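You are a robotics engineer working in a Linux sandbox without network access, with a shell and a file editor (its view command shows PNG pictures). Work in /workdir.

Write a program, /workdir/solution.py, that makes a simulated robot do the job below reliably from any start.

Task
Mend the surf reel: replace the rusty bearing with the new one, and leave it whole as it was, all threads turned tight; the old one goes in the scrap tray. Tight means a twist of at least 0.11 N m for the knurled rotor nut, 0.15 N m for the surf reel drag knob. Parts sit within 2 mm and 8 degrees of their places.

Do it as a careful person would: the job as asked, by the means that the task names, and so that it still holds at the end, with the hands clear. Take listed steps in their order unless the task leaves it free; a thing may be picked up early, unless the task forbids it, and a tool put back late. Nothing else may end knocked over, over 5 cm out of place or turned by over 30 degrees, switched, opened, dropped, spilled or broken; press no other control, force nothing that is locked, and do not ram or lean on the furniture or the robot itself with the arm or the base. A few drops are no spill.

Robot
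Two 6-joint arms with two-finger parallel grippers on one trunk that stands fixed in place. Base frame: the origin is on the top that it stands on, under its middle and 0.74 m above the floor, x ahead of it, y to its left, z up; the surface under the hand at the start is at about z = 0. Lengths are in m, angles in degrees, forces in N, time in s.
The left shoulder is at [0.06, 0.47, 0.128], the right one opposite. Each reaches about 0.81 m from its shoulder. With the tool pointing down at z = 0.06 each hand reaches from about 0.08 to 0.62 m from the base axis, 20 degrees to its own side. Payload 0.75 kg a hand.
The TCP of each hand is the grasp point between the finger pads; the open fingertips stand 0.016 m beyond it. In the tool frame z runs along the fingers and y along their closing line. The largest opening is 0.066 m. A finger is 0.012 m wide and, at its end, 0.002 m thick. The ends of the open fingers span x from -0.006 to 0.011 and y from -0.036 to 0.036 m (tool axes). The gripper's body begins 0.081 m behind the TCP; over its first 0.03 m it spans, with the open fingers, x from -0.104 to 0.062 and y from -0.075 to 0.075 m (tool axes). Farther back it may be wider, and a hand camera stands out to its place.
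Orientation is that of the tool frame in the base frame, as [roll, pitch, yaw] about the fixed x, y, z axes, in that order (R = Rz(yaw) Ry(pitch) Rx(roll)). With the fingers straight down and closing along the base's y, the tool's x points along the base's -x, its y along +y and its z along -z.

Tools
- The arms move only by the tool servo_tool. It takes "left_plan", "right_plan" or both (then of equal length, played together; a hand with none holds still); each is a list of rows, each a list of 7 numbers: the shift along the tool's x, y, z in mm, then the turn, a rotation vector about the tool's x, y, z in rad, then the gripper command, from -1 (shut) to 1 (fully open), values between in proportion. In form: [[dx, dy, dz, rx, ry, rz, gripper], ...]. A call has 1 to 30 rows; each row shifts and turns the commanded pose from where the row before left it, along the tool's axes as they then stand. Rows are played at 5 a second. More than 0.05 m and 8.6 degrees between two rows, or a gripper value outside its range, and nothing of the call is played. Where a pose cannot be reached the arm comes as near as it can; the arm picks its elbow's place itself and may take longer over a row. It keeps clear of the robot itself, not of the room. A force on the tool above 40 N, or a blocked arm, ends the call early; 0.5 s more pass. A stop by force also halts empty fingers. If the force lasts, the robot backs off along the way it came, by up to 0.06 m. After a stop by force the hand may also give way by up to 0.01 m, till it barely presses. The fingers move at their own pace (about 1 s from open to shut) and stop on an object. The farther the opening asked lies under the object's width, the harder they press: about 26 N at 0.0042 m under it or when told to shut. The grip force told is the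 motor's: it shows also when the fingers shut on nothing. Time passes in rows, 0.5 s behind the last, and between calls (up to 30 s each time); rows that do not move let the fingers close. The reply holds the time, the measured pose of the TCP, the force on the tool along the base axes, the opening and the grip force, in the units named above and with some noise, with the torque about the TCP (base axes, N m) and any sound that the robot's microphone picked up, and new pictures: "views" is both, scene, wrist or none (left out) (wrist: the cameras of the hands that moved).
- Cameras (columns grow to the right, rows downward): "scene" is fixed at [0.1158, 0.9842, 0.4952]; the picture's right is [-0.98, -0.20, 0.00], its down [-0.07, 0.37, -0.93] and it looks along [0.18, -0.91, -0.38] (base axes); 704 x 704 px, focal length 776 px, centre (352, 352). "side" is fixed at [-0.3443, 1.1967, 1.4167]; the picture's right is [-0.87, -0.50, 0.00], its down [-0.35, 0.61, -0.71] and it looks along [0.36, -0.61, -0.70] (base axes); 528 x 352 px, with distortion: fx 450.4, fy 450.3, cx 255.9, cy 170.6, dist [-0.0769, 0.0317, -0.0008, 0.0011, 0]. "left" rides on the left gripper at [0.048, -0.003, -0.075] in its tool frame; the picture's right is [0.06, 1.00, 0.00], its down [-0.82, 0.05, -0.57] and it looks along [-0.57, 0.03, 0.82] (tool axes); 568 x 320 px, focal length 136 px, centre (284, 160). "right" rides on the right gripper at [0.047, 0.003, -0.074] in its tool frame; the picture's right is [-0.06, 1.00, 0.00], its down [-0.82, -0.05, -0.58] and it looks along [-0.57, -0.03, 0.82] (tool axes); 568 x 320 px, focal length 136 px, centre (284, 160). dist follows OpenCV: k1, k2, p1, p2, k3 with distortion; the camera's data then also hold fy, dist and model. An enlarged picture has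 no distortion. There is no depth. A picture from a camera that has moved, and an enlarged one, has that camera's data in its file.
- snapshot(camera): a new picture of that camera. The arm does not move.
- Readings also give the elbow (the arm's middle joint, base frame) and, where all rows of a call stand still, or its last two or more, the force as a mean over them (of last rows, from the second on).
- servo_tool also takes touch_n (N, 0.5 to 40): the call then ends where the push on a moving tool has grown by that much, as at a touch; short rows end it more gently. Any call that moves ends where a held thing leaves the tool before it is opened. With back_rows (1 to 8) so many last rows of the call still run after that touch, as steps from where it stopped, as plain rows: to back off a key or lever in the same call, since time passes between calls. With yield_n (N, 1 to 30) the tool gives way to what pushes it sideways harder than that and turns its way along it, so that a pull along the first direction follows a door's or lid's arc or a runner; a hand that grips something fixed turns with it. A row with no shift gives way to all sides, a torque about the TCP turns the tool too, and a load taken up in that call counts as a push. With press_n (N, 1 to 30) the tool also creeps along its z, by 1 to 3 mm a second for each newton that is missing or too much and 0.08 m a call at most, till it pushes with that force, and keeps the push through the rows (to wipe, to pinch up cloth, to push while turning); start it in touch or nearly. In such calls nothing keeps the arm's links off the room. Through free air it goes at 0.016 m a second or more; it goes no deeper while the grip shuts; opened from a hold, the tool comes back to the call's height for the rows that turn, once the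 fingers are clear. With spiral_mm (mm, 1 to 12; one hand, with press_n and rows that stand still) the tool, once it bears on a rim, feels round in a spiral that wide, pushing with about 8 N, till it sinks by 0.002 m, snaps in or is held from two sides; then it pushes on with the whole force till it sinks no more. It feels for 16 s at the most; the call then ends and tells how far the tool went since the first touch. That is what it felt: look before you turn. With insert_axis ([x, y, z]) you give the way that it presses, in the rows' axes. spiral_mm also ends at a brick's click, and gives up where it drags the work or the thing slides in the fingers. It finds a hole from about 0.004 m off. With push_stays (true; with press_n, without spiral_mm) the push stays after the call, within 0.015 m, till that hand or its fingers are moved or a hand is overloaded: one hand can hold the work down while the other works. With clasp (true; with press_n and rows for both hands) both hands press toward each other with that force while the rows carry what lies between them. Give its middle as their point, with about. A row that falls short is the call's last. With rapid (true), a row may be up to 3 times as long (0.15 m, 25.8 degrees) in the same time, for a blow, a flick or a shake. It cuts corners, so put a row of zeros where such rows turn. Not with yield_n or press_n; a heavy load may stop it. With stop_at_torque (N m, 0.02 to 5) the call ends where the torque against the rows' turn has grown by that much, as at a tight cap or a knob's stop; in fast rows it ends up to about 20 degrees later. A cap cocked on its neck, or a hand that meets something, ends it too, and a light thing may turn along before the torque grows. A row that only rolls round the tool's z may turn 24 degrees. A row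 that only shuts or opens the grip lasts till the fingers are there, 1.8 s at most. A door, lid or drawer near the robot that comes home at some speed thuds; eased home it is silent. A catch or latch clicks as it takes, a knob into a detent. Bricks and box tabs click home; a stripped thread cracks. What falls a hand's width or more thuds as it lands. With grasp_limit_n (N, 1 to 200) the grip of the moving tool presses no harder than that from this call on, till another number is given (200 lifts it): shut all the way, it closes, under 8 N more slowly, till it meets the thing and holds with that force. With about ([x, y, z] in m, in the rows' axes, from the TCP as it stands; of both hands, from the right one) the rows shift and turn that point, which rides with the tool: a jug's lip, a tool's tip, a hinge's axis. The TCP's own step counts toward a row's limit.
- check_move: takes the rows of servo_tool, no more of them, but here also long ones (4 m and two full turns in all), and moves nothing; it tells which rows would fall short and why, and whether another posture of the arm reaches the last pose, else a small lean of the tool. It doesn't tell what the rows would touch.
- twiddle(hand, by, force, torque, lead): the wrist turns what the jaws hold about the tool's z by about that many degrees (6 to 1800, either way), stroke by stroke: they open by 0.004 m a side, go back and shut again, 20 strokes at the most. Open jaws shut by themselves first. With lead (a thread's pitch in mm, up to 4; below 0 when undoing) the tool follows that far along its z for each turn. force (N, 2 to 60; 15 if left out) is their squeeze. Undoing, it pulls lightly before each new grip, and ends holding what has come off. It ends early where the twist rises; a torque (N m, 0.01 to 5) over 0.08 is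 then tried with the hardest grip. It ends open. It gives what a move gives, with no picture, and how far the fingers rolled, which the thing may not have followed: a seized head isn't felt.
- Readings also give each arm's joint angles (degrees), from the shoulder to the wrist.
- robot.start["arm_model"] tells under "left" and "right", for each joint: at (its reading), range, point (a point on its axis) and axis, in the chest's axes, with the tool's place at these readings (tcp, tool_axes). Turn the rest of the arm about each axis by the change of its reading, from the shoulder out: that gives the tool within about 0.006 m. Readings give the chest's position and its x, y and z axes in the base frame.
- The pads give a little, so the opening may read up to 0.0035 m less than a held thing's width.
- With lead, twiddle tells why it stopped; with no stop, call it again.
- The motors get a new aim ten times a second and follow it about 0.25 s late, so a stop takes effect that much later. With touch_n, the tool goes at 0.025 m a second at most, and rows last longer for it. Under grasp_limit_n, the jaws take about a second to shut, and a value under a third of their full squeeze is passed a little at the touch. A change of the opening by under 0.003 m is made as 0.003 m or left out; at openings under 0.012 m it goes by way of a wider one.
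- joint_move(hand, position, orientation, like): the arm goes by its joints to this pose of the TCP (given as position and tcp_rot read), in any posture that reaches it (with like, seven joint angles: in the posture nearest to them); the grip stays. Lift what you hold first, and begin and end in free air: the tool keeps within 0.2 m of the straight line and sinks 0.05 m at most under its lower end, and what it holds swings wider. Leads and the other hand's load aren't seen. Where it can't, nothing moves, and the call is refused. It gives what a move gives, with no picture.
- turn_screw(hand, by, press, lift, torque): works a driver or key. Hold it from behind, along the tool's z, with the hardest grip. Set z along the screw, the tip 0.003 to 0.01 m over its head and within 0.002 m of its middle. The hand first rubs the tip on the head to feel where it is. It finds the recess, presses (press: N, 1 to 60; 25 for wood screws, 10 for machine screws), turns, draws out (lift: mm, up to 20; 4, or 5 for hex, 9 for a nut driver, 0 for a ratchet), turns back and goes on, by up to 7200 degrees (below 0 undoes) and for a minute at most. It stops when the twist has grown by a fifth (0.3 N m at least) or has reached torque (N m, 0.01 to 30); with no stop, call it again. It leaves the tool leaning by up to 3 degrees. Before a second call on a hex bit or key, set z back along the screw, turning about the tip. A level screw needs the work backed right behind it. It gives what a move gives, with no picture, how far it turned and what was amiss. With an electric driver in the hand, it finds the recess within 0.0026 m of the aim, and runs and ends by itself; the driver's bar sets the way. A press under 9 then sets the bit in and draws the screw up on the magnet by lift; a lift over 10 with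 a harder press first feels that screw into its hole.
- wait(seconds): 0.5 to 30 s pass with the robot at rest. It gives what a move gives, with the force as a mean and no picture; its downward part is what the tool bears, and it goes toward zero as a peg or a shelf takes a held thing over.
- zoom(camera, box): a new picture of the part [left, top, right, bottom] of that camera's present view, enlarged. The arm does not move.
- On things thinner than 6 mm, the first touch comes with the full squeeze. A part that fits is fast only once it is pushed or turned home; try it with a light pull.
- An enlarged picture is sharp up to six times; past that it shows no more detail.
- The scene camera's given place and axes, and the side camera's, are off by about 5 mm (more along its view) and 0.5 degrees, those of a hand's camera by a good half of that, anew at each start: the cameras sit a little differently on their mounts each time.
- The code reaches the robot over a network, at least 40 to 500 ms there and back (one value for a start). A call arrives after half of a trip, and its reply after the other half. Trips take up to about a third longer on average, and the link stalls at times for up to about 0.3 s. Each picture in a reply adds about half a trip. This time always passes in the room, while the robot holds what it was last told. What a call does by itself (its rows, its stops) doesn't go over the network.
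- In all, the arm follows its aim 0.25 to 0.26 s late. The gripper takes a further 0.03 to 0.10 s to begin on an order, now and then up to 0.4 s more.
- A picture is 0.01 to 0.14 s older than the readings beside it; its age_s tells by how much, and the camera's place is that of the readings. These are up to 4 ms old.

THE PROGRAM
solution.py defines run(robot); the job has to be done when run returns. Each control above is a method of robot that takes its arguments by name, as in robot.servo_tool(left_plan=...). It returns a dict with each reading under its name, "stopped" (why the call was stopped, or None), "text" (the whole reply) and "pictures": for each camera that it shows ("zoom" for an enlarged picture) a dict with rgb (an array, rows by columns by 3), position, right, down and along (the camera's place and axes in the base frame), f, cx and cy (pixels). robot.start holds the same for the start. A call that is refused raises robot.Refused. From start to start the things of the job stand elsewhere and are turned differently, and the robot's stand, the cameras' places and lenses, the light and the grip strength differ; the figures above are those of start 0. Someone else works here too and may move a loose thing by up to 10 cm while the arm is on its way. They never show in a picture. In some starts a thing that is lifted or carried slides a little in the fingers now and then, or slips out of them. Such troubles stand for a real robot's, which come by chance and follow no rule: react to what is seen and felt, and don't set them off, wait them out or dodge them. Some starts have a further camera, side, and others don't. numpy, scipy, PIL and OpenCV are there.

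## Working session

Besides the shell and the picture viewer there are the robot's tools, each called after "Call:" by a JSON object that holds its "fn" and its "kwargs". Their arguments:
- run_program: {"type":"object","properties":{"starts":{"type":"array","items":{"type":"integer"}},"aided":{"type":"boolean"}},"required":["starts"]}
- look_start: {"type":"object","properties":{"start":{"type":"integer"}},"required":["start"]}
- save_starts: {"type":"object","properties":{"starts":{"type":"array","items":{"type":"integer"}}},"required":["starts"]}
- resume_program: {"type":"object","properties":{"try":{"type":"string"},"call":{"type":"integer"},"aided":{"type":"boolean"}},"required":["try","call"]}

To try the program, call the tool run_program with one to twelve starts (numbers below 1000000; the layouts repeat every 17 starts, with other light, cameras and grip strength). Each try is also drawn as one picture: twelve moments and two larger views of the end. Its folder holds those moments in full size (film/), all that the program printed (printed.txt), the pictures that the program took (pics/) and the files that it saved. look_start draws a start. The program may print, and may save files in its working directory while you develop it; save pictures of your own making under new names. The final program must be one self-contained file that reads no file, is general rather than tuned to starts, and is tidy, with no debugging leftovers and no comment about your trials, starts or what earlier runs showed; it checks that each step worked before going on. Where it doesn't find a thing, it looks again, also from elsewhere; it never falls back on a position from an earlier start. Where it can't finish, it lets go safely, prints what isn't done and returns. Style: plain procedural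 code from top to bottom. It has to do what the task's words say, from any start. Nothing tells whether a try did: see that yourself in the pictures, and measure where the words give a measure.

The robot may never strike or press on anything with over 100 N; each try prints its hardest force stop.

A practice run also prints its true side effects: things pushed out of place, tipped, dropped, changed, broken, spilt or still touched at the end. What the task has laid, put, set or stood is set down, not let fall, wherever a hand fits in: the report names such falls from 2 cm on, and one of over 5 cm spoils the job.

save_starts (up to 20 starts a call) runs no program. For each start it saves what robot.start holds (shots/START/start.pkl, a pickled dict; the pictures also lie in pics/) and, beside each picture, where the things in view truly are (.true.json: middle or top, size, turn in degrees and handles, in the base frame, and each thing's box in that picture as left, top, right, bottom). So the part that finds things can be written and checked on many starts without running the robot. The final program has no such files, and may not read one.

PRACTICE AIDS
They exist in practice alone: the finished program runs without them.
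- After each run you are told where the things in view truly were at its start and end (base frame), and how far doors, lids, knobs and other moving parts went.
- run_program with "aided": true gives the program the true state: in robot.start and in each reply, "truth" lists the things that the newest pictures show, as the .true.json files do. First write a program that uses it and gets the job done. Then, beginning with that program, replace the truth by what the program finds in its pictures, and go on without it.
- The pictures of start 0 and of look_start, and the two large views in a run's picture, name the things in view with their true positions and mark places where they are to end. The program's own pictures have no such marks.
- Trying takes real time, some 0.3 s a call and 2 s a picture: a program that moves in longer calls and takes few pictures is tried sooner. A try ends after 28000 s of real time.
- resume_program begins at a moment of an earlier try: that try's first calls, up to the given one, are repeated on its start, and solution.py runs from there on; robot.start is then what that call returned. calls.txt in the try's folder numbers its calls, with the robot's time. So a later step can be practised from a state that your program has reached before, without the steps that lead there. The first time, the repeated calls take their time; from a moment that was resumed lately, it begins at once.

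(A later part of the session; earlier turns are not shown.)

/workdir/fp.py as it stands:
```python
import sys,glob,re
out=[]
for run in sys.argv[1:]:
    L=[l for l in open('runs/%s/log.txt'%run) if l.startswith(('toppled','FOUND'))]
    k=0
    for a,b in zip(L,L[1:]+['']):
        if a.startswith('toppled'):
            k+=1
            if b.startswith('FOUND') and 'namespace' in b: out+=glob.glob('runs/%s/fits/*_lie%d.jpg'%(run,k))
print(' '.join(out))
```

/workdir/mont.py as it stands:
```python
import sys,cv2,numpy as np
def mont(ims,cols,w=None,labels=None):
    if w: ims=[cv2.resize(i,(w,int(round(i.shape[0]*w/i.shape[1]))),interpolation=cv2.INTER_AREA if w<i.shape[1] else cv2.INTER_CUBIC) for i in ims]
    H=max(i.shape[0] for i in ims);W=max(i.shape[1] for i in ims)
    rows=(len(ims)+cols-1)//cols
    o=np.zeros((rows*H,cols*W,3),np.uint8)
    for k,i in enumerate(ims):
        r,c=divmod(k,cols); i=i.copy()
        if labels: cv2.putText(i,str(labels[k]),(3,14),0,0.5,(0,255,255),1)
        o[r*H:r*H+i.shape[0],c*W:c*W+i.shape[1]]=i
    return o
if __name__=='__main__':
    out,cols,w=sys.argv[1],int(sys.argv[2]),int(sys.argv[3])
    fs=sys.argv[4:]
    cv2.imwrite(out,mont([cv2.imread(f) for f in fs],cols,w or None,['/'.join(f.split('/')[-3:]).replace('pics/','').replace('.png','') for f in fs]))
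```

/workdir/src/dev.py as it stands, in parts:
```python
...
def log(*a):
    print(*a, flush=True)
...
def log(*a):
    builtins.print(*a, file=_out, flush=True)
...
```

Call:
{"fn": "run_program", "kwargs": {"starts": [17,18,20,21,22,23,24,25,27,29,31,33], "aided": true}}

```text
start 17: the program ran to its end; ended at 1706 s after 1201 calls; force stops 0; side effects: sr shim on the floor; picture: runs/043_start17/film.png
truly, at the start (base frame, m): new bearing middle [0.229, -0.115, 0.005], turned 141.0 degrees; reel rotor middle [0.225, 0.02, 0.114], turned -90.0 degrees; surf reel spool middle [0.24, 0.02, 0.141], turned -90.0 degrees; surf reel drag knob middle [0.24, 0.02, 0.169], turned -90.0 degrees; scrap top [0.24, 0.21, 0.004], turned -90.0 degrees; scrap tray middle [0.24, 0.21, 0.012], turned -90.0 degrees; leaflet middle [0.529, 0.33, 0.133], turned -96.0 degrees
truly, at the end (base frame, m): reel rotor middle [0.226, 0.02, 0.114], turned -91.0 degrees; surf reel spool middle [0.237, 0.336, 0.024], turned -141.0 degrees; knurled rotor nut middle [0.24, 0.02, 0.129], turned -27.0 degrees; surf reel drag knob middle [0.146, 0.244, 0.009], turned -86.0 degrees; rusty bearing middle [0.241, 0.206, 0.009], turned -177.0 degrees; scrap top [0.242, 0.209, 0.004], turned -89.0 degrees; leaflet middle [0.529, 0.33, 0.133], turned -96.0 degrees; scrap tray middle [0.242, 0.209, 0.012], turned -89.0 degrees; yellow ferrule cap middle [0.295, 0.76, 0.009], turned 90.0 degrees; winding check middle [0.195, 0.76, 0.005], turned -90.0 degrees
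Trying again: the shim washer slipped out
Trying again: the shim washer slipped out
Trying again: the spool slipped out
Trying again: the drag knob slipped out
Trying again: the hands have no room for the shim washer
Giving up: the shim washer is not to be found. Not done: put on the shim washer, put on the spool, put on the drag knob.

start 18: the program ran to its end; ended at 973 s after 590 calls; force stops 3, the hardest at 50 N; side effects: none; picture: runs/043_start18/film.png
truly, at the start (base frame, m): new bearing middle [0.482, -0.169, 0.005], turned 61.0 degrees; reel rotor middle [0.275, -0.18, 0.114], turned -90.0 degrees; surf reel spool middle [0.29, -0.18, 0.141], turned -90.0 degrees; surf reel drag knob middle [0.29, -0.18, 0.169], turned -90.0 degrees; scrap top [0.29, 0.01, 0.004], turned -90.0 degrees; yellow ferrule cap middle [0.345, 0.56, 0.009], turned 90.0 degrees; winding check middle [0.245, 0.56, 0.005], turned -90.0 degrees; tapered fore grip middle [0.375, 0.63, 0.017], turned -90.0 degrees; red lock nut middle [0.245, 0.63, 0.007], turned 90.0 degrees; reel seat middle [0.375, 0.7, 0.037], turned -90.0 degrees
truly, at the end (base frame, m): new bearing middle [0.482, -0.169, 0.005], turned 61.0 degrees; reel rotor middle [0.276, -0.18, 0.114], turned -89.0 degrees; surf reel spool middle [0.27, -0.177, 0.149], turned -56.0 degrees; surf reel drag knob middle [0.388, -0.338, 0.009], turned -91.0 degrees; scrap top [0.29, 0.01, 0.004], turned -90.0 degrees; yellow ferrule cap middle [0.345, 0.56, 0.009], turned 90.0 degrees; winding check middle [0.245, 0.56, 0.005], turned -90.0 degrees; tapered fore grip middle [0.375, 0.63, 0.017], turned -90.0 degrees; red lock nut middle [0.245, 0.63, 0.007], turned 90.0 degrees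; reel seat middle [0.375, 0.7, 0.037], turned -90.0 degrees
Trying again: the spool slipped out
Trying again: stopped in row 6 (right hand): the force on the tool passed its limit at 49 N (the readings are from after the stop); the commanded pose is now the measured one
Trying again: stopped in row 5 (right hand): the force on the tool passed its limit at 50 N (the readings are from after the stop); the commanded pose is now the measured one
Trying again: stopped in row 5 (right hand): the force on the tool passed its limit at 48 N (the readings are from after the stop); the commanded pose is now the measured one
Trying again: stopped in row 2 (right hand): the arm was blocked (hand on something outside); the commanded pose is now the measured one
Trying again: the shim washer is not on the shaft
Giving up: the shim washer is not to be found. Not done: take off the shim washer, look at the bail, take off the rotor nut, take off the rotor, scrap the rusty bearing, put on the new bearing, put on the rotor, put on the rotor nut, square up the rotor, put on the shim washer, put on the spool, put on the drag knob.

start 20: the program ran to its end; ended at 755 s after 488 calls; force stops 1, the hardest at 44 N; side effects: sr worn was dropped, not set down; picture: runs/043_start20/film.png
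truly, at the start (base frame, m): new bearing middle [0.354, -0.172, 0.005], turned 168.0 degrees; reel rotor middle [0.275, -0.08, 0.114], turned -90.0 degrees; surf reel spool middle [0.29, -0.08, 0.141], turned -90.0 degrees; surf reel drag knob middle [0.29, -0.08, 0.169], turned -90.0 degrees; scrap top [0.29, 0.11, 0.004], turned -90.0 degrees; yellow ferrule cap middle [0.345, 0.66, 0.009], turned 90.0 degrees; winding check middle [0.245, 0.66, 0.005], turned -90.0 degrees; tapered fore grip middle [0.375, 0.73, 0.017], turned -90.0 degrees; red lock nut middle [0.245, 0.73, 0.007], turned 90.0 degrees; scrap tray middle [0.29, 0.11, 0.012], turned -90.0 degrees
truly, at the end (base frame, m): new bearing middle [0.371, -0.19, 0.005], turned 129.0 degrees; reel rotor middle [0.423, -0.18, 0.038], turned -122.0 degrees; red shim washer middle [0.248, -0.251, 0.002], turned 112.0 degrees; surf reel spool middle [0.188, -0.19, 0.024], turned 176.0 degrees; knurled rotor nut middle [0.188, -0.271, 0.005], turned 49.0 degrees; surf reel drag knob middle [0.299, -0.313, 0.009], turned -95.0 degrees; rusty bearing middle [0.256, 0.206, 0.005], turned -78.0 degrees; scrap top [0.29, 0.11, 0.004], turned -90.0 degrees; winding check middle [0.245, 0.66, 0.005], turned -90.0 degrees; red lock nut middle [0.245, 0.73, 0.007], turned 90.0 degrees; tapered fore grip middle [0.375, 0.73, 0.017], turned -90.0 degrees
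Trying again: the rotor slipped out
Trying again: the rusty bearing did not come to stand on the table
Trying again: the rusty bearing slipped out
Trying again: the rusty bearing is not where it was
Trying again: the hands have no room for the rusty bearing
Trying again: stopped in row 2 (left hand): the force on the tool passed its limit at 44 N (the readings are from after the stop); the commanded pose is now the measured one
Trying again: the hands have no room for the new bearing
Trying again: the hands have no room for the new bearing
Trying again: the hands have no room for the new bearing
Trying again: the hands have no room for the new bearing
Trying again: the hands have no room for the new bearing
Trying again: the hands have no room for the new bearing
Trying again: the hands have no room for the new bearing
Trying again: the hands have no room for the new bearing
Giving up: it went wrong too often. Not done: put on the new bearing, put on the rotor, put on the rotor nut, square up the rotor, put on the shim washer, put on the spool, put on the drag knob.

start 21: the program ran to its end; ended at 2065 s after 1252 calls; force stops 0; side effects: none; picture: runs/043_start21/film.png
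truly, at the start (base frame, m): new bearing middle [0.34, 0.004, 0.005], turned -77.0 degrees; reel rotor middle [0.275, -0.08, 0.114], turned -90.0 degrees; surf reel spool middle [0.29, -0.08, 0.141], turned -90.0 degrees; surf reel drag knob middle [0.29, -0.08, 0.169], turned -90.0 degrees; scrap top [0.29, 0.11, 0.004], turned -90.0 degrees; scrap tray middle [0.29, 0.11, 0.012], turned -90.0 degrees; leaflet middle [0.589, 0.15, 0.133], turned -95.0 degrees
truly, at the end (base frame, m): new bearing middle [0.29, -0.08, 0.086], turned -57.0 degrees; reel rotor middle [0.275, -0.079, 0.114], turned -91.0 degrees; surf reel spool middle [0.29, -0.08, 0.141], turned -179.0 degrees; surf reel drag knob middle [0.29, -0.08, 0.169], turned 125.0 degrees; rusty bearing middle [0.287, 0.112, 0.009], turned -92.0 degrees; scrap top [0.29, 0.111, 0.004], turned -90.0 degrees; yellow ferrule cap middle [0.345, 0.66, 0.009], turned 90.0 degrees; winding check middle [0.245, 0.66, 0.005], turned -90.0 degrees; tapered fore grip middle [0.375, 0.73, 0.017], turned -90.0 degrees; red lock nut middle [0.245, 0.73, 0.007], turned 90.0 degrees
Trying again: the drag knob slipped out
Trying again: the spool slipped out
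Trying again: the new bearing slipped out
Trying again: the spool slipped out
The reel is mended.

start 22: the program crashed; ended at 1063 s after 710 calls; force stops 0; side effects: sr rotor is still touched; picture: runs/043_start22/film.png
truly, at the start (base frame, m): new bearing middle [0.367, -0.12, 0.005], turned -133.0 degrees; reel rotor middle [0.225, 0.02, 0.114], turned -90.0 degrees; surf reel spool middle [0.24, 0.02, 0.141], turned -90.0 degrees; surf reel drag knob middle [0.24, 0.02, 0.169], turned -90.0 degrees; scrap top [0.24, 0.21, 0.004], turned -90.0 degrees; scrap tray middle [0.24, 0.21, 0.012], turned -90.0 degrees; leaflet middle [0.513, 0.241, 0.133], turned -73.0 degrees
truly, at the end (base frame, m): reel rotor middle [0.226, 0.021, 0.114], turned -91.0 degrees; red shim washer middle [0.319, 0.208, 0.002], turned -177.0 degrees; surf reel spool middle [0.333, 0.119, 0.024], turned 76.0 degrees; knurled rotor nut middle [0.24, 0.02, 0.129], turned 51.0 degrees; surf reel drag knob middle [0.145, 0.244, 0.01], turned 168.0 degrees; rusty bearing middle [0.241, 0.214, 0.009], turned -179.0 degrees; scrap top [0.24, 0.21, 0.004], turned -90.0 degrees; scrap tray middle [0.24, 0.21, 0.012], turned -90.0 degrees; leaflet middle [0.513, 0.241, 0.133], turned -73.0 degrees
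Trying again: the drag knob slipped out
Trying again: the new bearing slipped out
Trying again: the rotor nut slipped out
Traceback (most recent call last):
  File "solution.py", line 2022, in run
    persist(job, *steps[0][1:])
    ~~~~~~~^^^^^^^^^^^^^^^^^^^^
  File "solution.py", line 2001, in persist
    return step(job, *part)
  File "solution.py", line 1973, in square_up
    roll(job.worker, wrapped(part.yaw - job.bail))
    ~~~~^^^^^^^^^^^^^^^^^^^^^^^^^^^^^^^^^^^^^^^^^^
  File "solution.py", line 303, in roll
    return play(hand, [[0, 0, sink / MM / count, 0, 0, np.radians(degrees / count), hand.grip]] * count, **options)
                              ~~~~~~~~~~^~~~~~~
ZeroDivisionError: float division by zero

start 23: the program ran to its end; ended at 1318 s after 1015 calls; force stops 0; side effects: sr worn was dropped, not set down; picture: runs/043_start23/film.png
truly, at the start (base frame, m): new bearing middle [0.116, -0.021, 0.005], turned 87.0 degrees; reel rotor middle [0.275, -0.08, 0.114], turned -90.0 degrees; surf reel spool middle [0.29, -0.08, 0.141], turned -90.0 degrees; surf reel drag knob middle [0.29, -0.08, 0.169], turned -90.0 degrees; scrap top [0.29, 0.11, 0.004], turned -90.0 degrees; yellow ferrule cap middle [0.345, 0.66, 0.009], turned 90.0 degrees; winding check middle [0.245, 0.66, 0.005], turned -90.0 degrees; tapered fore grip middle [0.375, 0.73, 0.017], turned -90.0 degrees; red lock nut middle [0.245, 0.73, 0.007], turned 90.0 degrees; scrap tray middle [0.29, 0.11, 0.012], turned -90.0 degrees
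truly, at the end (base frame, m): new bearing middle [0.29, -0.08, 0.086], turned 45.0 degrees; reel rotor middle [0.275, -0.08, 0.114], turned -90.0 degrees; surf reel spool middle [0.29, -0.08, 0.141], turned -112.0 degrees; surf reel drag knob middle [0.29, -0.08, 0.169], turned 133.0 degrees; rusty bearing middle [0.297, 0.085, 0.009], turned -90.0 degrees; scrap top [0.29, 0.11, 0.004], turned -90.0 degrees; yellow ferrule cap middle [0.345, 0.66, 0.009], turned 90.0 degrees; winding check middle [0.245, 0.66, 0.005], turned -90.0 degrees; tapered fore grip middle [0.375, 0.73, 0.017], turned -90.0 degrees; red lock nut middle [0.245, 0.73, 0.007], turned 90.0 degrees
Trying again: the spool slipped out
Trying again: the rusty bearing slipped out
Trying again: the spool slipped out
The reel is mended.

start 24: the program ran to its end; ended at 1366 s after 860 calls; force stops 0; side effects: sr worn was dropped, not set down; picture: runs/043_start24/film.png
truly, at the start (base frame, m): new bearing middle [0.425, -0.065, 0.005], turned 69.0 degrees; reel rotor middle [0.275, 0.02, 0.114], turned -90.0 degrees; surf reel spool middle [0.29, 0.02, 0.141], turned -90.0 degrees; surf reel drag knob middle [0.29, 0.02, 0.169], turned -90.0 degrees; scrap top [0.29, 0.21, 0.004], turned -90.0 degrees; scrap tray middle [0.29, 0.21, 0.012], turned -90.0 degrees; leaflet middle [0.508, 0.323, 0.133], turned -104.0 degrees
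truly, at the end (base frame, m): new bearing middle [0.118, 0.211, 0.005], turned -51.0 degrees; reel rotor middle [0.318, 0.423, 0.032], turned -103.0 degrees; red shim washer middle [0.123, 0.151, 0.002], turned -89.0 degrees; surf reel spool middle [0.198, 0.261, 0.024], turned -119.0 degrees; knurled rotor nut middle [0.3, 0.314, 0.005], turned 56.0 degrees; surf reel drag knob middle [0.304, 0.533, 0.009], turned 90.0 degrees; rusty bearing middle [0.29, 0.142, 0.012], turned -5.0 degrees; scrap top [0.29, 0.21, 0.004], turned -90.0 degrees; leaflet middle [0.508, 0.323, 0.133], turned -104.0 degrees; scrap tray middle [0.29, 0.21, 0.012], turned -90.0 degrees; yellow ferrule cap middle [0.345, 0.76, 0.009], turned 90.0 degrees; winding check middle [0.245, 0.76, 0.005], turned -90.0 degrees
Trying again: the spool slipped out
Trying again: the rusty bearing slipped out
Trying again: the rusty bearing is not where it was
Trying again: the rusty bearing is not where it was
Trying again: the fingers did not close on the rusty bearing
Trying again: the hands have no room for the rusty bearing
Trying again: the new bearing slipped out
Trying again: the hands have no room for the rusty bearing
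Trying again: the hands have no room for the rusty bearing
Trying again: the hands have no room for the rusty bearing
Giving up: it went wrong too often. Not done: scrap the rusty bearing, put on the new bearing, put on the rotor, put on the rotor nut, square up the rotor, put on the shim washer, put on the spool, put on the drag knob.

start 25: the program ran to its end; ended at 1556 s after 1018 calls; force stops 0; side effects: none; picture: runs/043_start25/film.png
truly, at the start (base frame, m): new bearing middle [0.172, -0.167, 0.005], turned 144.0 degrees; reel rotor middle [0.175, -0.08, 0.114], turned -90.0 degrees; surf reel spool middle [0.19, -0.08, 0.141], turned -90.0 degrees; surf reel drag knob middle [0.19, -0.08, 0.169], turned -90.0 degrees; scrap top [0.19, 0.11, 0.004], turned -90.0 degrees; yellow ferrule cap middle [0.245, 0.66, 0.009], turned 90.0 degrees; winding check middle [0.145, 0.66, 0.005], turned -90.0 degrees; tapered fore grip middle [0.275, 0.73, 0.017], turned -90.0 degrees; leaflet middle [0.505, 0.203, 0.133], turned -88.0 degrees; red lock nut middle [0.145, 0.73, 0.007], turned 90.0 degrees; reel seat middle [0.275, 0.8, 0.037], turned -90.0 degrees
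truly, at the end (base frame, m): new bearing middle [0.19, -0.079, 0.086], turned -61.0 degrees; reel rotor middle [0.175, -0.081, 0.114], turned -89.0 degrees; surf reel spool middle [0.189, -0.08, 0.141], turned -178.0 degrees; surf reel drag knob middle [0.19, -0.08, 0.169], turned 134.0 degrees; rusty bearing middle [0.192, 0.119, 0.009], turned -138.0 degrees; scrap top [0.19, 0.111, 0.004], turned -90.0 degrees; yellow ferrule cap middle [0.245, 0.66, 0.009], turned 90.0 degrees; tapered fore grip middle [0.275, 0.73, 0.017], turned -90.0 degrees; leaflet middle [0.505, 0.203, 0.133], turned -88.0 degrees; reel seat middle [0.275, 0.8, 0.037], turned -90.0 degrees
Trying again: the rusty bearing did not come to stand on the table
Trying again: the rusty bearing slipped out
Trying again: the new bearing slipped out
The reel is mended.

start 27: the program ran to its end; ended at 697 s after 478 calls; force stops 0; side effects: none; picture: runs/043_start27/film.png
truly, at the start (base frame, m): new bearing middle [0.177, -0.245, 0.005], turned 150.0 degrees; reel rotor middle [0.175, -0.08, 0.114], turned -90.0 degrees; surf reel spool middle [0.19, -0.08, 0.141], turned -90.0 degrees; surf reel drag knob middle [0.19, -0.08, 0.169], turned -90.0 degrees; scrap top [0.19, 0.11, 0.004], turned -90.0 degrees; leaflet middle [0.38, 0.29, 0.133], turned -100.0 degrees; yellow ferrule cap middle [0.245, 0.66, 0.009], turned 90.0 degrees; winding check middle [0.145, 0.66, 0.005], turned -90.0 degrees; tapered fore grip middle [0.275, 0.73, 0.017], turned -90.0 degrees; red lock nut middle [0.145, 0.73, 0.007], turned 90.0 degrees; reel seat middle [0.275, 0.8, 0.037], turned -90.0 degrees
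truly, at the end (base frame, m): new bearing middle [0.177, -0.245, 0.005], turned 150.0 degrees; reel rotor middle [0.175, -0.08, 0.114], turned -90.0 degrees; red shim washer middle [0.297, -0.31, 0.002], turned -88.0 degrees; surf reel spool middle [0.343, -0.155, 0.024], turned -91.0 degrees; knurled rotor nut middle [0.206, -0.104, 0.013], turned -78.0 degrees; surf reel drag knob middle [0.325, -0.239, 0.009], turned -88.0 degrees; scrap top [0.19, 0.11, 0.004], turned -90.0 degrees; leaflet middle [0.38, 0.29, 0.133], turned -100.0 degrees; yellow ferrule cap middle [0.245, 0.66, 0.009], turned 90.0 degrees; tapered fore grip middle [0.275, 0.73, 0.017], turned -90.0 degrees; winding check middle [0.145, 0.66, 0.005], turned -90.0 degrees
Trying again: the spool slipped out
Trying again: the rotor nut slipped out
Giving up: the rotor nut is not to be found. Not done: take off the rotor nut, take off the rotor, scrap the rusty bearing, put on the new bearing, put on the rotor, put on the rotor nut, square up the rotor, put on the shim washer, put on the spool, put on the drag knob.

start 29: the program ran to its end; ended at 1407 s after 1019 calls; force stops 0; side effects: none; picture: runs/043_start29/film.png
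truly, at the start (base frame, m): new bearing middle [0.192, -0.004, 0.005], turned 3.0 degrees; reel rotor middle [0.225, -0.08, 0.114], turned -90.0 degrees; surf reel spool middle [0.24, -0.08, 0.141], turned -90.0 degrees; surf reel drag knob middle [0.24, -0.08, 0.169], turned -90.0 degrees; scrap top [0.24, 0.11, 0.004], turned -90.0 degrees; scrap tray middle [0.24, 0.11, 0.012], turned -90.0 degrees; leaflet middle [0.496, 0.272, 0.133], turned -100.0 degrees
truly, at the end (base frame, m): new bearing middle [0.241, -0.08, 0.086], turned 3.0 degrees; reel rotor middle [0.225, -0.08, 0.114], turned -90.0 degrees; surf reel spool middle [0.24, -0.081, 0.141], turned 171.0 degrees; knurled rotor nut middle [0.24, -0.08, 0.129], turned -151.0 degrees; surf reel drag knob middle [0.24, -0.08, 0.169], turned 125.0 degrees; rusty bearing middle [0.243, 0.11, 0.009], turned -12.0 degrees; scrap top [0.24, 0.11, 0.004], turned -90.0 degrees; leaflet middle [0.496, 0.272, 0.133], turned -100.0 degrees; yellow ferrule cap middle [0.295, 0.66, 0.009], turned 90.0 degrees; tapered fore grip middle [0.325, 0.73, 0.017], turned -90.0 degrees; red lock nut middle [0.195, 0.73, 0.007], turned 90.0 degrees
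Trying again: the drag knob slipped out
Trying again: the rotor nut slipped out
Trying again: the rusty bearing slipped out
Trying again: the drag knob slipped out
The reel is mended.

start 31: the program ran to its end; ended at 907 s after 544 calls; force stops 0; side effects: sr spool is still touched; picture: runs/043_start31/film.png
truly, at the start (base frame, m): new bearing middle [0.11, -0.193, 0.005], turned 26.0 degrees; reel rotor middle [0.175, 0.02, 0.114], turned -90.0 degrees; surf reel spool middle [0.19, 0.02, 0.141], turned -90.0 degrees; surf reel drag knob middle [0.19, 0.02, 0.169], turned -90.0 degrees; scrap top [0.19, 0.21, 0.004], turned -90.0 degrees; leaflet middle [0.402, 0.313, 0.133], turned -93.0 degrees; scrap tray middle [0.19, 0.21, 0.012], turned -90.0 degrees
truly, at the end (base frame, m): new bearing middle [0.19, 0.02, 0.086], turned 17.0 degrees; reel rotor middle [0.326, -0.146, 0.038], turned -76.0 degrees; red shim washer middle [0.265, -0.273, 0.002], turned -97.0 degrees; surf reel spool middle [0.205, -0.259, 0.214], turned -167.0 degrees; surf reel drag knob middle [0.296, -0.227, 0.009], turned -94.0 degrees; rusty bearing middle [0.184, 0.215, 0.009], turned -21.0 degrees; scrap top [0.19, 0.21, 0.004], turned -90.0 degrees; leaflet middle [0.402, 0.313, 0.133], turned -93.0 degrees; scrap tray middle [0.19, 0.21, 0.012], turned -90.0 degrees
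Trying again: the rotor nut slipped out
Trying again: the rusty bearing slipped out
Trying again: the new bearing is not where it was
Trying again: the rotor slipped out
Trying again: the spool is not where it was
Trying again: stopped in row 11 (right hand): the arm was blocked (upper arm on something outside); the commanded pose is now the measured one
Trying again: stopped in row 3 (right hand): the arm was blocked (upper arm on something outside); the commanded pose is now the measured one
Trying again: stopped in row 3 (right hand): the arm was blocked (upper arm on something outside); the commanded pose is now the measured one
Trying again: stopped in row 2 (right hand): the arm was blocked (upper arm on something outside); the commanded pose is now the measured one
Trying again: stopped in row 2 (right hand): the arm was blocked (upper arm on something outside); the commanded pose is now the measured one
Trying again: stopped in row 3 (right hand): the arm was blocked (upper arm on something outside); the commanded pose is now the measured one
Trying again: stopped in row 3 (right hand): the arm was blocked (upper arm on something outside); the commanded pose is now the measured one
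Giving up: it went wrong too often. Not done: put on the rotor, put on the rotor nut, square up the rotor, put on the shim washer, put on the spool, put on the drag knob.
While clearing the hand: stopped in row 2 (right hand): the arm was blocked (upper arm on something outside); the commanded pose is now the measured one
While clearing the hand: stopped in row 2 (right hand): the arm was blocked (upper arm on something outside); the commanded pose is now the measured one
While clearing the hand: stopped in row 3 (right hand): the arm was blocked (upper arm on something outside); the commanded pose is now the measured one

start 33: the program ran to its end; ended at 1656 s after 948 calls; force stops 1, the hardest at 48 N; side effects: none; picture: runs/043_start33/film.png
truly, at the start (base frame, m): new bearing middle [0.122, -0.269, 0.005], turned 77.0 degrees; reel rotor middle [0.175, -0.03, 0.114], turned -90.0 degrees; surf reel spool middle [0.19, -0.03, 0.141], turned -90.0 degrees; surf reel drag knob middle [0.19, -0.03, 0.169], turned -90.0 degrees; scrap top [0.19, 0.16, 0.004], turned -90.0 degrees; leaflet middle [0.439, 0.343, 0.133], turned -92.0 degrees; yellow ferrule cap middle [0.245, 0.71, 0.009], turned 90.0 degrees; tapered fore grip middle [0.275, 0.78, 0.017], turned -90.0 degrees
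truly, at the end (base frame, m): new bearing middle [0.19, -0.03, 0.086], turned 73.0 degrees; reel rotor middle [0.407, -0.545, 0.022], turned -7.0 degrees; red shim washer middle [0.35, -0.248, 0.002], turned -117.0 degrees; surf reel spool middle [0.401, -0.19, 0.024], turned -85.0 degrees; knurled rotor nut middle [0.239, -0.309, 0.005], turned 58.0 degrees; surf reel drag knob middle [0.246, -0.161, 0.009], turned -51.0 degrees; rusty bearing middle [0.185, 0.169, 0.009], turned -21.0 degrees; scrap top [0.19, 0.165, 0.004], turned -90.0 degrees; leaflet middle [0.439, 0.343, 0.133], turned -92.0 degrees
Trying again: the drag knob slipped out
Trying again: the rotor slipped out
Trying again: the rusty bearing slipped out
Trying again: stopped in row 12 (right hand): the arm was blocked; the commanded pose is now the measured one
Trying again: stopped in row 3 (right hand): the arm was blocked; the commanded pose is now the measured one
Trying again: the rotor is not where it was
Trying again: the rotor is not where it was
Trying again: the rotor is not where it was
Trying again: the rotor is not where it was
Trying again: the hands have no room for the rotor
Trying again: the rotor is not where it was
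Trying again: the rotor is not where it was
Trying again: stopped in row 2 (right hand): the force on the tool passed its limit at 48 N (the readings are from after the stop); the commanded pose is now the measured one
Giving up: it went wrong too often. Not done: put on the rotor, put on the rotor nut, square up the rotor, put on the shim washer, put on the spool, put on the drag knob.
```

```bash
cd /workdir && cat > sl.sh <<'E'
#!/bin/bash
# events only
grep "^DROP\|^FOUND\|^PICK\|^SET DOWN\|^Trying\|^Giving\|^STOPPED\|^===\|^SEATED\|^SWEEP" runs/$1/log.txt | sed 's/namespace//; s/np.float64//; s/\([0-9]\.[0-9]\{4\}\)[0-9]*/\1/g; s/  */ /g; s/ real=[0-9]*//' | cut -c1-${2:-125}
E
chmod +x sl.sh; grep -h "^DROP" runs/043_*/log.txt | cut -c6-100 | sort | awk '{printf "%s | ", $0; if (NR%2==0) print ""}'; for s in 17 18; do echo "#### $s"; ./sl.sh 043_start$s | grep -A5 "^DROP\|no room" | grep -v "^===\|^--"; done
```

```text
drag knob [ 252. -164.  250.] ([0.246, -0.161, 0.009], 0) | drag knob [ 317. -251.  246.] ([0.319, -0.253, 0.009], 0) | 
drag knob [ 330. -236.  111.] ([0.324, -0.254, 0.009], 0) | drag knob [ 371. -249.  247.] ([0.369, -0.233, 0.009], 0) | 
drag knob [148. 193. 109.] ([0.145, 0.244, 0.01], 147) | drag knob [154. 184. 249.] ([0.173, 0.189, 0.009], 0) | 
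new bearing [ 260. -177.   41.] ([0.262, -0.186, 0.005], 0) | new bearing [137.  21. 122.] ([0.149, 0.034, 0.005], 0) | 
new bearing [256. 116.  99.] ([0.249, 0.107, 0.012], 90) | new bearing [337.   5. 253.] ([0.392, 0.038, 0.005], 180) | 
rotor [ 340. -345.  123.] ([0.544, -0.337, 0.038], 93) | rotor [ 355. -201.  247.] ([0.423, -0.18, 0.038], 93) | 
rotor [214. -39. 248.] ([0.326, -0.146, 0.038], 93) | rotor nut [ 225. -125.  251.] ([0.206, -0.104, 0.013], 180) | 
rotor nut [ 262. -131.  244.] ([0.255, -0.094, 0.005], 0) | rotor nut [ 442. -263.  246.] ([0.372, -0.255, 0.005], 0) | 
rotor nut [236.  32. 202.] ([0.24, 0.02, 0.137], 0) | rusty bearing [138. 101. 344.] ([0.088, 0.154, 0.005], 0) | 
rusty bearing [166.   8. 243.] ([0.17, 0.009, 0.013], 0) | rusty bearing [166.  10. 245.] ([0.16, 0.012, 0.005], 0) | 
rusty bearing [206.   0. 242.] ([0.302, 0.015, 0.005], 0) | rusty bearing [281. 191. 330.] ([0.29, 0.142, 0.012], 90) | 
rusty bearing [289.  84. 148.] ([0.297, 0.085, 0.009], 0) | rusty bearing [289.  92. 128.] ([0.256, 0.206, 0.005], 0) | 
shim washer [244.  15. 217.] ([-0.56, -0.53, -0.73], 90) | shim washer [245.  18. 292.] ([0.24, 0.02, 0.139], 0) | 
spool [ 171. -202.  134.] ([0.217, -0.392, 0.024], 180) | spool [ 242. -183.  247.] ([0.26, -0.173, 0.159], 74) | 
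spool [ 285. -405.  243.] None | spool [ 287. -230.  156.] ([0.243, -0.33, 0.024], 180) | 
spool [ 357. -293.  227.] ([0.346, -0.375, 0.024], 0) | spool [ 381. -158.   73.] ([0.343, -0.155, 0.024], 0) | 
spool [237. 335. 132.] ([0.154, 0.34, 0.024], 0) | spool [287.  19. 322.] ([0.29, 0.02, 0.142], 0) | 
#### 17
DROP shim washer [245. 18. 292.] ([0.24, 0.02, 0.139], 0)
Trying again: the shim washer slipped out
SET DOWN shim washer left [0.33 0.22 0. ]
SET DOWN rotor nut left [0.17 0.26 0. ]
DROP shim washer [244. 15. 217.] ([-0.56, -0.53, -0.73], 90)
Trying again: the shim washer slipped out
FOUND shim washer [0.292 0.1752 0.0018] (tilt=90, way=(168.75))
PICK spool left [ 0.3516 0.1281 -0.0001] -180 [0. 0.] 0.0149 None
SET DOWN spool left [0.24 0.34 0. ]
DROP spool [237. 335. 132.] ([0.154, 0.34, 0.024], 0)
Trying again: the spool slipped out
FOUND spool [ 0.1568 0.3442 -0.0041] None
PICK spool left [ 0.1568 0.3442 -0.0041] -75 [0. 0.] 0.0200 None
SET DOWN spool left [0.24 0.34 0. ]
PICK drag knob left [ 0.1593 0.1884 -0.0022] 11 [0. 0.] 0.0182 None
DROP drag knob [154. 184. 249.] ([0.173, 0.189, 0.009], 0)
Trying again: the drag knob slipped out
FOUND drag knob [0.1768 0.1913 0.0008] None
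PICK drag knob left [0.1768 0.1913 0.0008] 0 [0. 0.] 0.0111 None
PICK drag knob left [0.1769 0.1937 0.0003] -180 [12. -0.] 0.0103 (tilt=0, way=0)
SET DOWN drag knob left [0.15 0.25 0. ]
Trying again: the hands have no room for the shim washer
Giving up: the shim washer is not to be found. Not done: put on the shim washer, put on the spool, put on the drag knob.
#### 18
DROP spool [ 242. -183. 247.] ([0.26, -0.173, 0.159], 74)
Trying again: the spool slipped out
FOUND spool [ 0.5889 -0.0514 0. ] (tilt=92, way=(76.8))
STOPPED t 490.0 p [ 300.2 -179.5 201.9] tilt [3.1 3.3] yaw -260.6 F [-0.6, -2.1, 1.6] T [0.0, 0.0, -0.01] w 0.0299 0.0 stoppe
Trying again: stopped in row 6 (right hand): the force on the tool passed its limit at 49 N (the readings are from after the 
```

```bash
cd /workdir && for s in 20 24; do echo "#### $s"; ./sl.sh 043_start$s | sed -n '/scrap the/,$p' | head -36; done
```

```text
#### 20
=== scrap the rusty bearing t=427 view=32
SET DOWN rusty bearing right [0.2874 0.1096 0.004 ]
Trying again: the rusty bearing did not come to stand on the table
SET DOWN rusty bearing right [ 0.12 -0.17 0. ]
PICK rusty bearing right [ 0.1205 -0.1702 0.0009] -210 [0. 0.] 0.0215 None
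SET DOWN rusty bearing right [0.2854 0.1093 0.004 ]
DROP rusty bearing [289. 92. 128.] ([0.256, 0.206, 0.005], 0)
Trying again: the rusty bearing slipped out
FOUND rusty bearing [0.2458 0.2039 0.0004] None
PICK rusty bearing left [0.2458 0.2039 0.0004] -90 [0. 0.] 0.0212 None
Trying again: the rusty bearing is not where it was
FOUND rusty bearing [0.2525 0.1787 0.0009] (tilt=90, way=(9.3))
Trying again: the hands have no room for the rusty bearing
FOUND rusty bearing [0.2663 0.1782 0.001 ] (tilt=90, way=(-67.5))
PICK rusty bearing left [0.2663 0.1782 0.001 ] -248 [ -3. -17.] 1.1932e-05 (tilt=90, way=(-67.5))
STOPPED t 707.7 p [290.9 162.8 32.9] tilt [ -4.1 -17.5] yaw -250.3 F [-2.1, 2.9, 7.5] T [0.09, -0.12, 0.07] w 0.0336 0.0 stop
Trying again: stopped in row 2 (left hand): the force on the tool passed its limit at 44 N (the readings are from after the s
=== put on the new bearing t=711 view=84
Trying again: the hands have no room for the new bearing
FOUND new bearing [ 0.3771 -0.1961 0.0002] None
Trying again: the hands have no room for the new bearing
FOUND new bearing [ 0.3743 -0.1972 0.0003] None
Trying again: the hands have no room for the new bearing
FOUND new bearing [ 0.3745 -0.1975 0.0003] None
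Trying again: the hands have no room for the new bearing
FOUND new bearing [ 0.3744 -0.1969 0.0005] None
Trying again: the hands have no room for the new bearing
FOUND new bearing [ 0.3743 -0.1969 0.0003] None
Trying again: the hands have no room for the new bearing
FOUND new bearing [ 0.3742 -0.1973 0.0004] None
Trying again: the hands have no room for the new bearing
FOUND new bearing [ 0.3749 -0.1973 0.0003] None
Trying again: the hands have no room for the new bearing
Giving up: it went wrong too often. Not done: put on the new bearing, put on the rotor, put on the rotor nut, square up the r
=== end t=750 view=91
#### 24
=== scrap the rusty bearing t=540 view=34
DROP rusty bearing [281. 191. 330.] ([0.29, 0.142, 0.012], 90)
Trying again: the rusty bearing slipped out
FOUND rusty bearing [0.2096 0.2338 0.001 ] (tilt=90, way=(101.25))
PICK spool left [ 0.1901 0.2695 -0.0067] -75 [0. 0.] 0.0230 None
SET DOWN spool left [0.11 0.08 0. ]
PICK rusty bearing left [0.2096 0.2338 0.001 ] -259 [ 7. -33.] 0.0069 (tilt=90, way=(101.25))
Trying again: the rusty bearing is not where it was
FOUND rusty bearing [0.1228 0.0474 0. ] (tilt=90, way=(-50.7))
PICK spool left [ 0.1122 0.081 -0.0016] -90 [0. 0.] 0.0215 None
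SET DOWN spool left [0.19 0.27 0. ]
PICK rusty bearing left [0.1228 0.0474 0. ] -231 [-19. 34.] 0.0060 (tilt=90, way=(-50.7))
Trying again: the rusty bearing is not where it was
FOUND rusty bearing [ 0.3025 -0.0114 0.0081] (tilt=90, way=(135.0))
PICK rusty bearing right [ 0.3025 -0.0114 0.0081] -225 [-8. 32.] 0.0 (tilt=90, way=(135.0))
Trying again: the fingers did not close on the rusty bearing
PICK new bearing right [ 0.4239 -0.0687 -0.0004] -45 [0. 0.] 0.0159 None
SET DOWN new bearing right [0.18 0.02 0. ]
Trying again: the hands have no room for the rusty bearing
FOUND rusty bearing [ 0.3048 -0.017 0.0079] (tilt=90, way=(7.5))
PICK new bearing left [0.1824 0.0209 0.001 ] -195 [0. 0.] 0.0146 None
SET DOWN new bearing left [0.26 0.11 0. ]
DROP new bearing [256. 116. 99.] ([0.249, 0.107, 0.012], 90)
Trying again: the new bearing slipped out
FOUND new bearing [0.2433 0.1092 0. ] (tilt=90, way=(-3.75))
PICK new bearing left [0.2433 0.1092 0. ] -4 [0. 0.] 0.0066 (tilt=90, way=(-3.75))
PICK new bearing left [ 0.2431 0.1137 -0.001 ] -2 [15. 9.] 0.0068 (tilt=90, way=(-1.9500))
SET DOWN new bearing left [0.13 0.22 0. ]
FOUND new bearing [ 0.1136 0.2172 -0.0035] None
Trying again: the hands have no room for the rusty bearing
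FOUND rusty bearing [0.2898 0.1355 0.0005] (tilt=90, way=(90.0))
PICK drag knob left [ 0.1895 0.1788 -0.0032] 27 [0. 0.] 0.0142 None
SET DOWN drag knob left [0.29 0.53 0. ]
Trying again: the hands have no room for the rusty bearing
FOUND rusty bearing [ 0.2892 0.1353 -0.0005] (tilt=90, way=(90.0))
Trying again: the hands have no room for the rusty bearing
```

```bash
cd /workdir && echo "#### 31"; ./sl.sh 043_start31 | sed -n '/DROP rotor \[/,$p' | head -22;  echo "#### 33"; ./sl.sh 043_start33 | sed -n '/put on the rotor/,$p' | head -36; echo "### 25";  ./sl.sh 043_start25 | sed -n '/scrap the/,$p' | head -8; grep -A12 "SET DOWN rusty" runs/043_start25/log.txt | head -14 | cut -c1-100;
```

```text
#### 31
DROP rotor [214. -39. 248.] ([0.326, -0.146, 0.038], 93)
Trying again: the rotor slipped out
FOUND rotor [ 0.3273 -0.1456 -0.0009] (tilt=93, way=(26.25))
PICK spool right [ 0.3807 -0.1793 -0.0032] -210 [-25. 14.] 0.0103 None
Trying again: the spool is not where it was
FOUND spool [ 0.3858 -0.1803 -0.0025] None
PICK spool right [ 0.3858 -0.1803 -0.0025] -210 [-13. 7.] 0.0103 None
SET DOWN spool right [ 0.17 -0.26 0. ]
STOPPED t 889.7 p [ 209. -265.9 240.3] tilt [-1.9 13.9] yaw -261.5 F [0.3, 0.3, -0.7] T [-0.1, 0.02, 0.02] w 0.0558 32.8 stop
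Trying again: stopped in row 11 (right hand): the arm was blocked (upper arm on something outside); the commanded pose is now
SET DOWN spool right [ 0.17 -0.26 0. ]
STOPPED t 891.0 p [ 208.2 -268.4 236.7] tilt [-2.1 13.2] yaw -264.6 F [-0.1, 0.2, -0.1] T [-0.11, 0.03, 0.04] w 0.0558 33.5 s
Trying again: stopped in row 3 (right hand): the arm was blocked (upper arm on something outside); the commanded pose is now 
SET DOWN spool right [ 0.17 -0.26 0. ]
STOPPED t 892.3 p [ 207.5 -270.9 231.7] tilt [-2.4 12.5] yaw -267.0 F [-0.3, -0.2, -1.5] T [-0.03, -0.04, 0.02] w 0.0558 33.3
Trying again: stopped in row 3 (right hand): the arm was blocked (upper arm on something outside); the commanded pose is now 
SET DOWN spool right [ 0.17 -0.26 0. ]
STOPPED t 894.7 p [ 204.8 -269.9 243.3] tilt [-2.7 12.4] yaw -267.4 F [-0.2, 0.5, -1.5] T [0.04, -0.06, -0.04] w 0.0558 33.0 
Trying again: stopped in row 2 (right hand): the arm was blocked (upper arm on something outside); the commanded pose is now 
SET DOWN spool right [ 0.17 -0.26 0. ]
STOPPED t 895.9 p [ 205.2 -273.5 236.8] tilt [-2.8 11.3] yaw 88.3 F [0.9, 0.6, -1.1] T [0.03, -0.08, -0.01] w 0.0558 32.6 sto
Trying again: stopped in row 2 (right hand): the arm was blocked (upper arm on something outside); the commanded pose is now 
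#### 33
=== put on the rotor t=754 view=53
PICK rotor right [ 0.5397 -0.3277 -0.0035] -202 [-4. 2.] 0.0249 (tilt=93, way=(-22.5))
SET DOWN rotor right [ 0.34 -0.35 0. ]
FOUND rotor [ 0.3943 -0.4049 0.0009] (tilt=93, way=(208.05))
PICK rotor right [ 0.3943 -0.4049 0.0009] -152 [4. 2.] 0.0964 (tilt=93, way=(208.05))
Trying again: the rotor is not where it was
FOUND rotor [ 0.4604 -0.4963 0.0005] (tilt=93, way=(225.0))
PICK rotor right [ 0.4604 -0.4963 0.0005] -135 [3. 3.] 0.0149 (tilt=93, way=(225.0))
Trying again: the rotor is not where it was
FOUND rotor [ 0.4788 -0.415 0. ] (tilt=93, way=(157.5))
PICK rotor right [ 0.4788 -0.415 0. ] -202 [ 4. -2.] 0.1049 (tilt=93, way=(157.5))
Trying again: the rotor is not where it was
FOUND rotor [ 0.4186 -0.5074 -0.0018] (tilt=93, way=(318.75))
PICK rotor right [ 0.4186 -0.5074 -0.0018] -41 [-3. 3.] 0.0149 (tilt=93, way=(318.75))
Trying again: the rotor is not where it was
FOUND rotor [ 0.4547 -0.5719 0.0005] (tilt=93, way=(217.5))
Trying again: the hands have no room for the rotor
FOUND rotor [ 0.4872 -0.4778 0. ] (tilt=93, way=(150.0))
PICK rotor right [ 0.4872 -0.4778 0. ] -210 [ 3. -2.] 0.0869 (tilt=93, way=(150.0))
Trying again: the rotor is not where it was
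FOUND rotor [ 0.4466 -0.3784 0.001 ] (tilt=93, way=(187.5))
PICK rotor right [ 0.4466 -0.3784 0.001 ] 7 [4. 1.] 0.0866 (tilt=93, way=(187.5))
Trying again: the rotor is not where it was
FOUND rotor [ 0.3871 -0.5264 -0.0009] (tilt=93, way=(268.05))
PICK rotor right [ 0.3871 -0.5264 -0.0009] 88 [0. 4.] 0.0249 (tilt=93, way=(268.05))
STOPPED t 1647.6 p [ 411.2 -524.7 50.1] tilt [3.2 3.5] yaw 73.5 F [-2.1, 0.7, 7.4] T [-0.03, 0.09, 0.02] w 0.0525 0.1 stopped
Trying again: stopped in row 2 (right hand): the force on the tool passed its limit at 48 N (the readings are from after the 
Giving up: it went wrong too often. Not done: put on the rotor, put on the rotor nut, square up the rotor, put on the shim wa
=== end t=1648 view=321
### 25
=== scrap the rusty bearing t=477 view=32
SET DOWN rusty bearing right [0.1863 0.108 0.004 ]
Trying again: the rusty bearing did not come to stand on the table
SET DOWN rusty bearing right [ 0.28 -0.17 0. ]
PICK rusty bearing right [ 0.2795 -0.1704 0.0017] -75 [0. 0.] 0.0126 None
DROP rusty bearing [166. 10. 245.] ([0.16, 0.012, 0.005], 0)
Trying again: the rusty bearing slipped out
FOUND rusty bearing [ 0.1595 0.0098 -0.0001] None
SET DOWN rusty bearing right [0.1863 0.108  0.004 ]
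     step [ 0.04 -0.3   1.13] [ 0.   -0.25  0.38] [0.07 0.54 0.14 0.15 0.22 0.12]
     step [ 0.06 -0.52 -0.08] [-0.03 -0.    0.43] [0.07 0.54 0.13 0.15 0.22 0.12]
     step [ 0.03 -0.27 -0.21] [-0. -0.  0.] [0.07 0.54 0.13 0.15 0.22 0.12]
settled 3 [ 0.1 -1.  -0.2] [ 0.1 -0.3 -0. ]
   slide z 37.4 behind -1.9 force 0.4 [-0.1  0.2] [14.9  0.1]
   slide z 41.3 behind 5.8 force 1.4 [0.2 0.5] [14.9  0. ]
Trying again: the rusty bearing did not come to stand on the table
SET DOWN rusty bearing right [ 0.28 -0.17  0.  ]
settled 0 [-1.5 -0.1 -1.2] [-0.2 -0.   0.2]
   slide z 35.9 behind -1.2 force 1.3 [ 1.1 -0.6] [-0.2 -0.2]
   slide z 32.4 behind -0.8 force 1.2 [ 1.  -0.6] [-0.1 -0.2]
   slide z 28.1 behind -1.2 force 0.7 [ 0.6 -1.4] [-0.2 -0.3]
   slide z 24.6 behind -0.7 force 1.5 [ 0.7 -1.1] [-0.2 -0.3]
```

```bash
cd /workdir && grep "STOPPED" runs/043_start33/log.txt | cut -c1-200; grep -m1 "STOPPED" runs/043_start31/log.txt | cut -c1-400; ls runs/043_start31/film | tail -4; grep -n "toppled rotor\|FOUND rotor\|no rotor" runs/043_start33/log.txt | sed -n '1,6p'; python3 mont.py m.png 4 320 runs/043_start31/film/$(ls runs/043_start31/film | tail -1) runs/043_start31/film/$(ls runs/043_start31/film | tail -2 | head -1) $(python3 fp.py 043_start33 | cut -d' ' -f1-6)
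```

```text
STOPPED t 651.7 p [ 161.5 -333.6  277.7] tilt [1.6 0.4] yaw 60.0 F [-0.3, 0.7, 0.5] T [0.04, -0.1, -0.01] w 0.0339 0.0 stopped in row 12 (right hand): the arm was blocked; the commanded pose is now th
STOPPED t 653.7 p [ 152.9 -322.   270.9] tilt [ 1.1 -0.1] yaw 64.6 F [-0.2, 1.5, -0.5] T [0.06, -0.04, -0.02] w 0.0339 0.0 stopped in row 3 (right hand): the arm was blocked; the commanded pose is now
STOPPED t 1647.6 p [ 411.2 -524.7   50.1] tilt [3.2 3.5] yaw 73.5 F [-2.1, 0.7, 7.4] T [-0.03, 0.09, 0.02] w 0.0525 0.1 stopped in row 2 (right hand): the force on the tool passed its limit at 48 N (t
STOPPED t 889.7 p [ 209.  -265.9  240.3] tilt [-1.9 13.9] yaw -261.5 F [0.3, 0.3, -0.7] T [-0.1, 0.02, 0.02] w 0.0558 32.8 stopped in row 11 (right hand): the arm was blocked (upper arm on something outside); the commanded pose is now the measured one ['the right upper arm leant on something, up to 57 N', 'hardest press of base, trunk or arm so far: 44 N', 'stops so far: 1', 'stopped in row 11 (ri
08_537s.png
09_666s.png
10_780s.png
11_907s.png
245:no rotor 28 0.02
246:no rotor 29 0.0
247:toppled rotor tint 0.00 wood 0.83 clear 1.00 [ 259.1 -285.   -26.6] [ 93. 128.]
248:no rotor 30 0.11
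249:no rotor 31 0.0
250:toppled rotor tint 0.00 wood 0.78 clear 1.00 [ 210.  -293.9  -25.3] [93. 68.]
```

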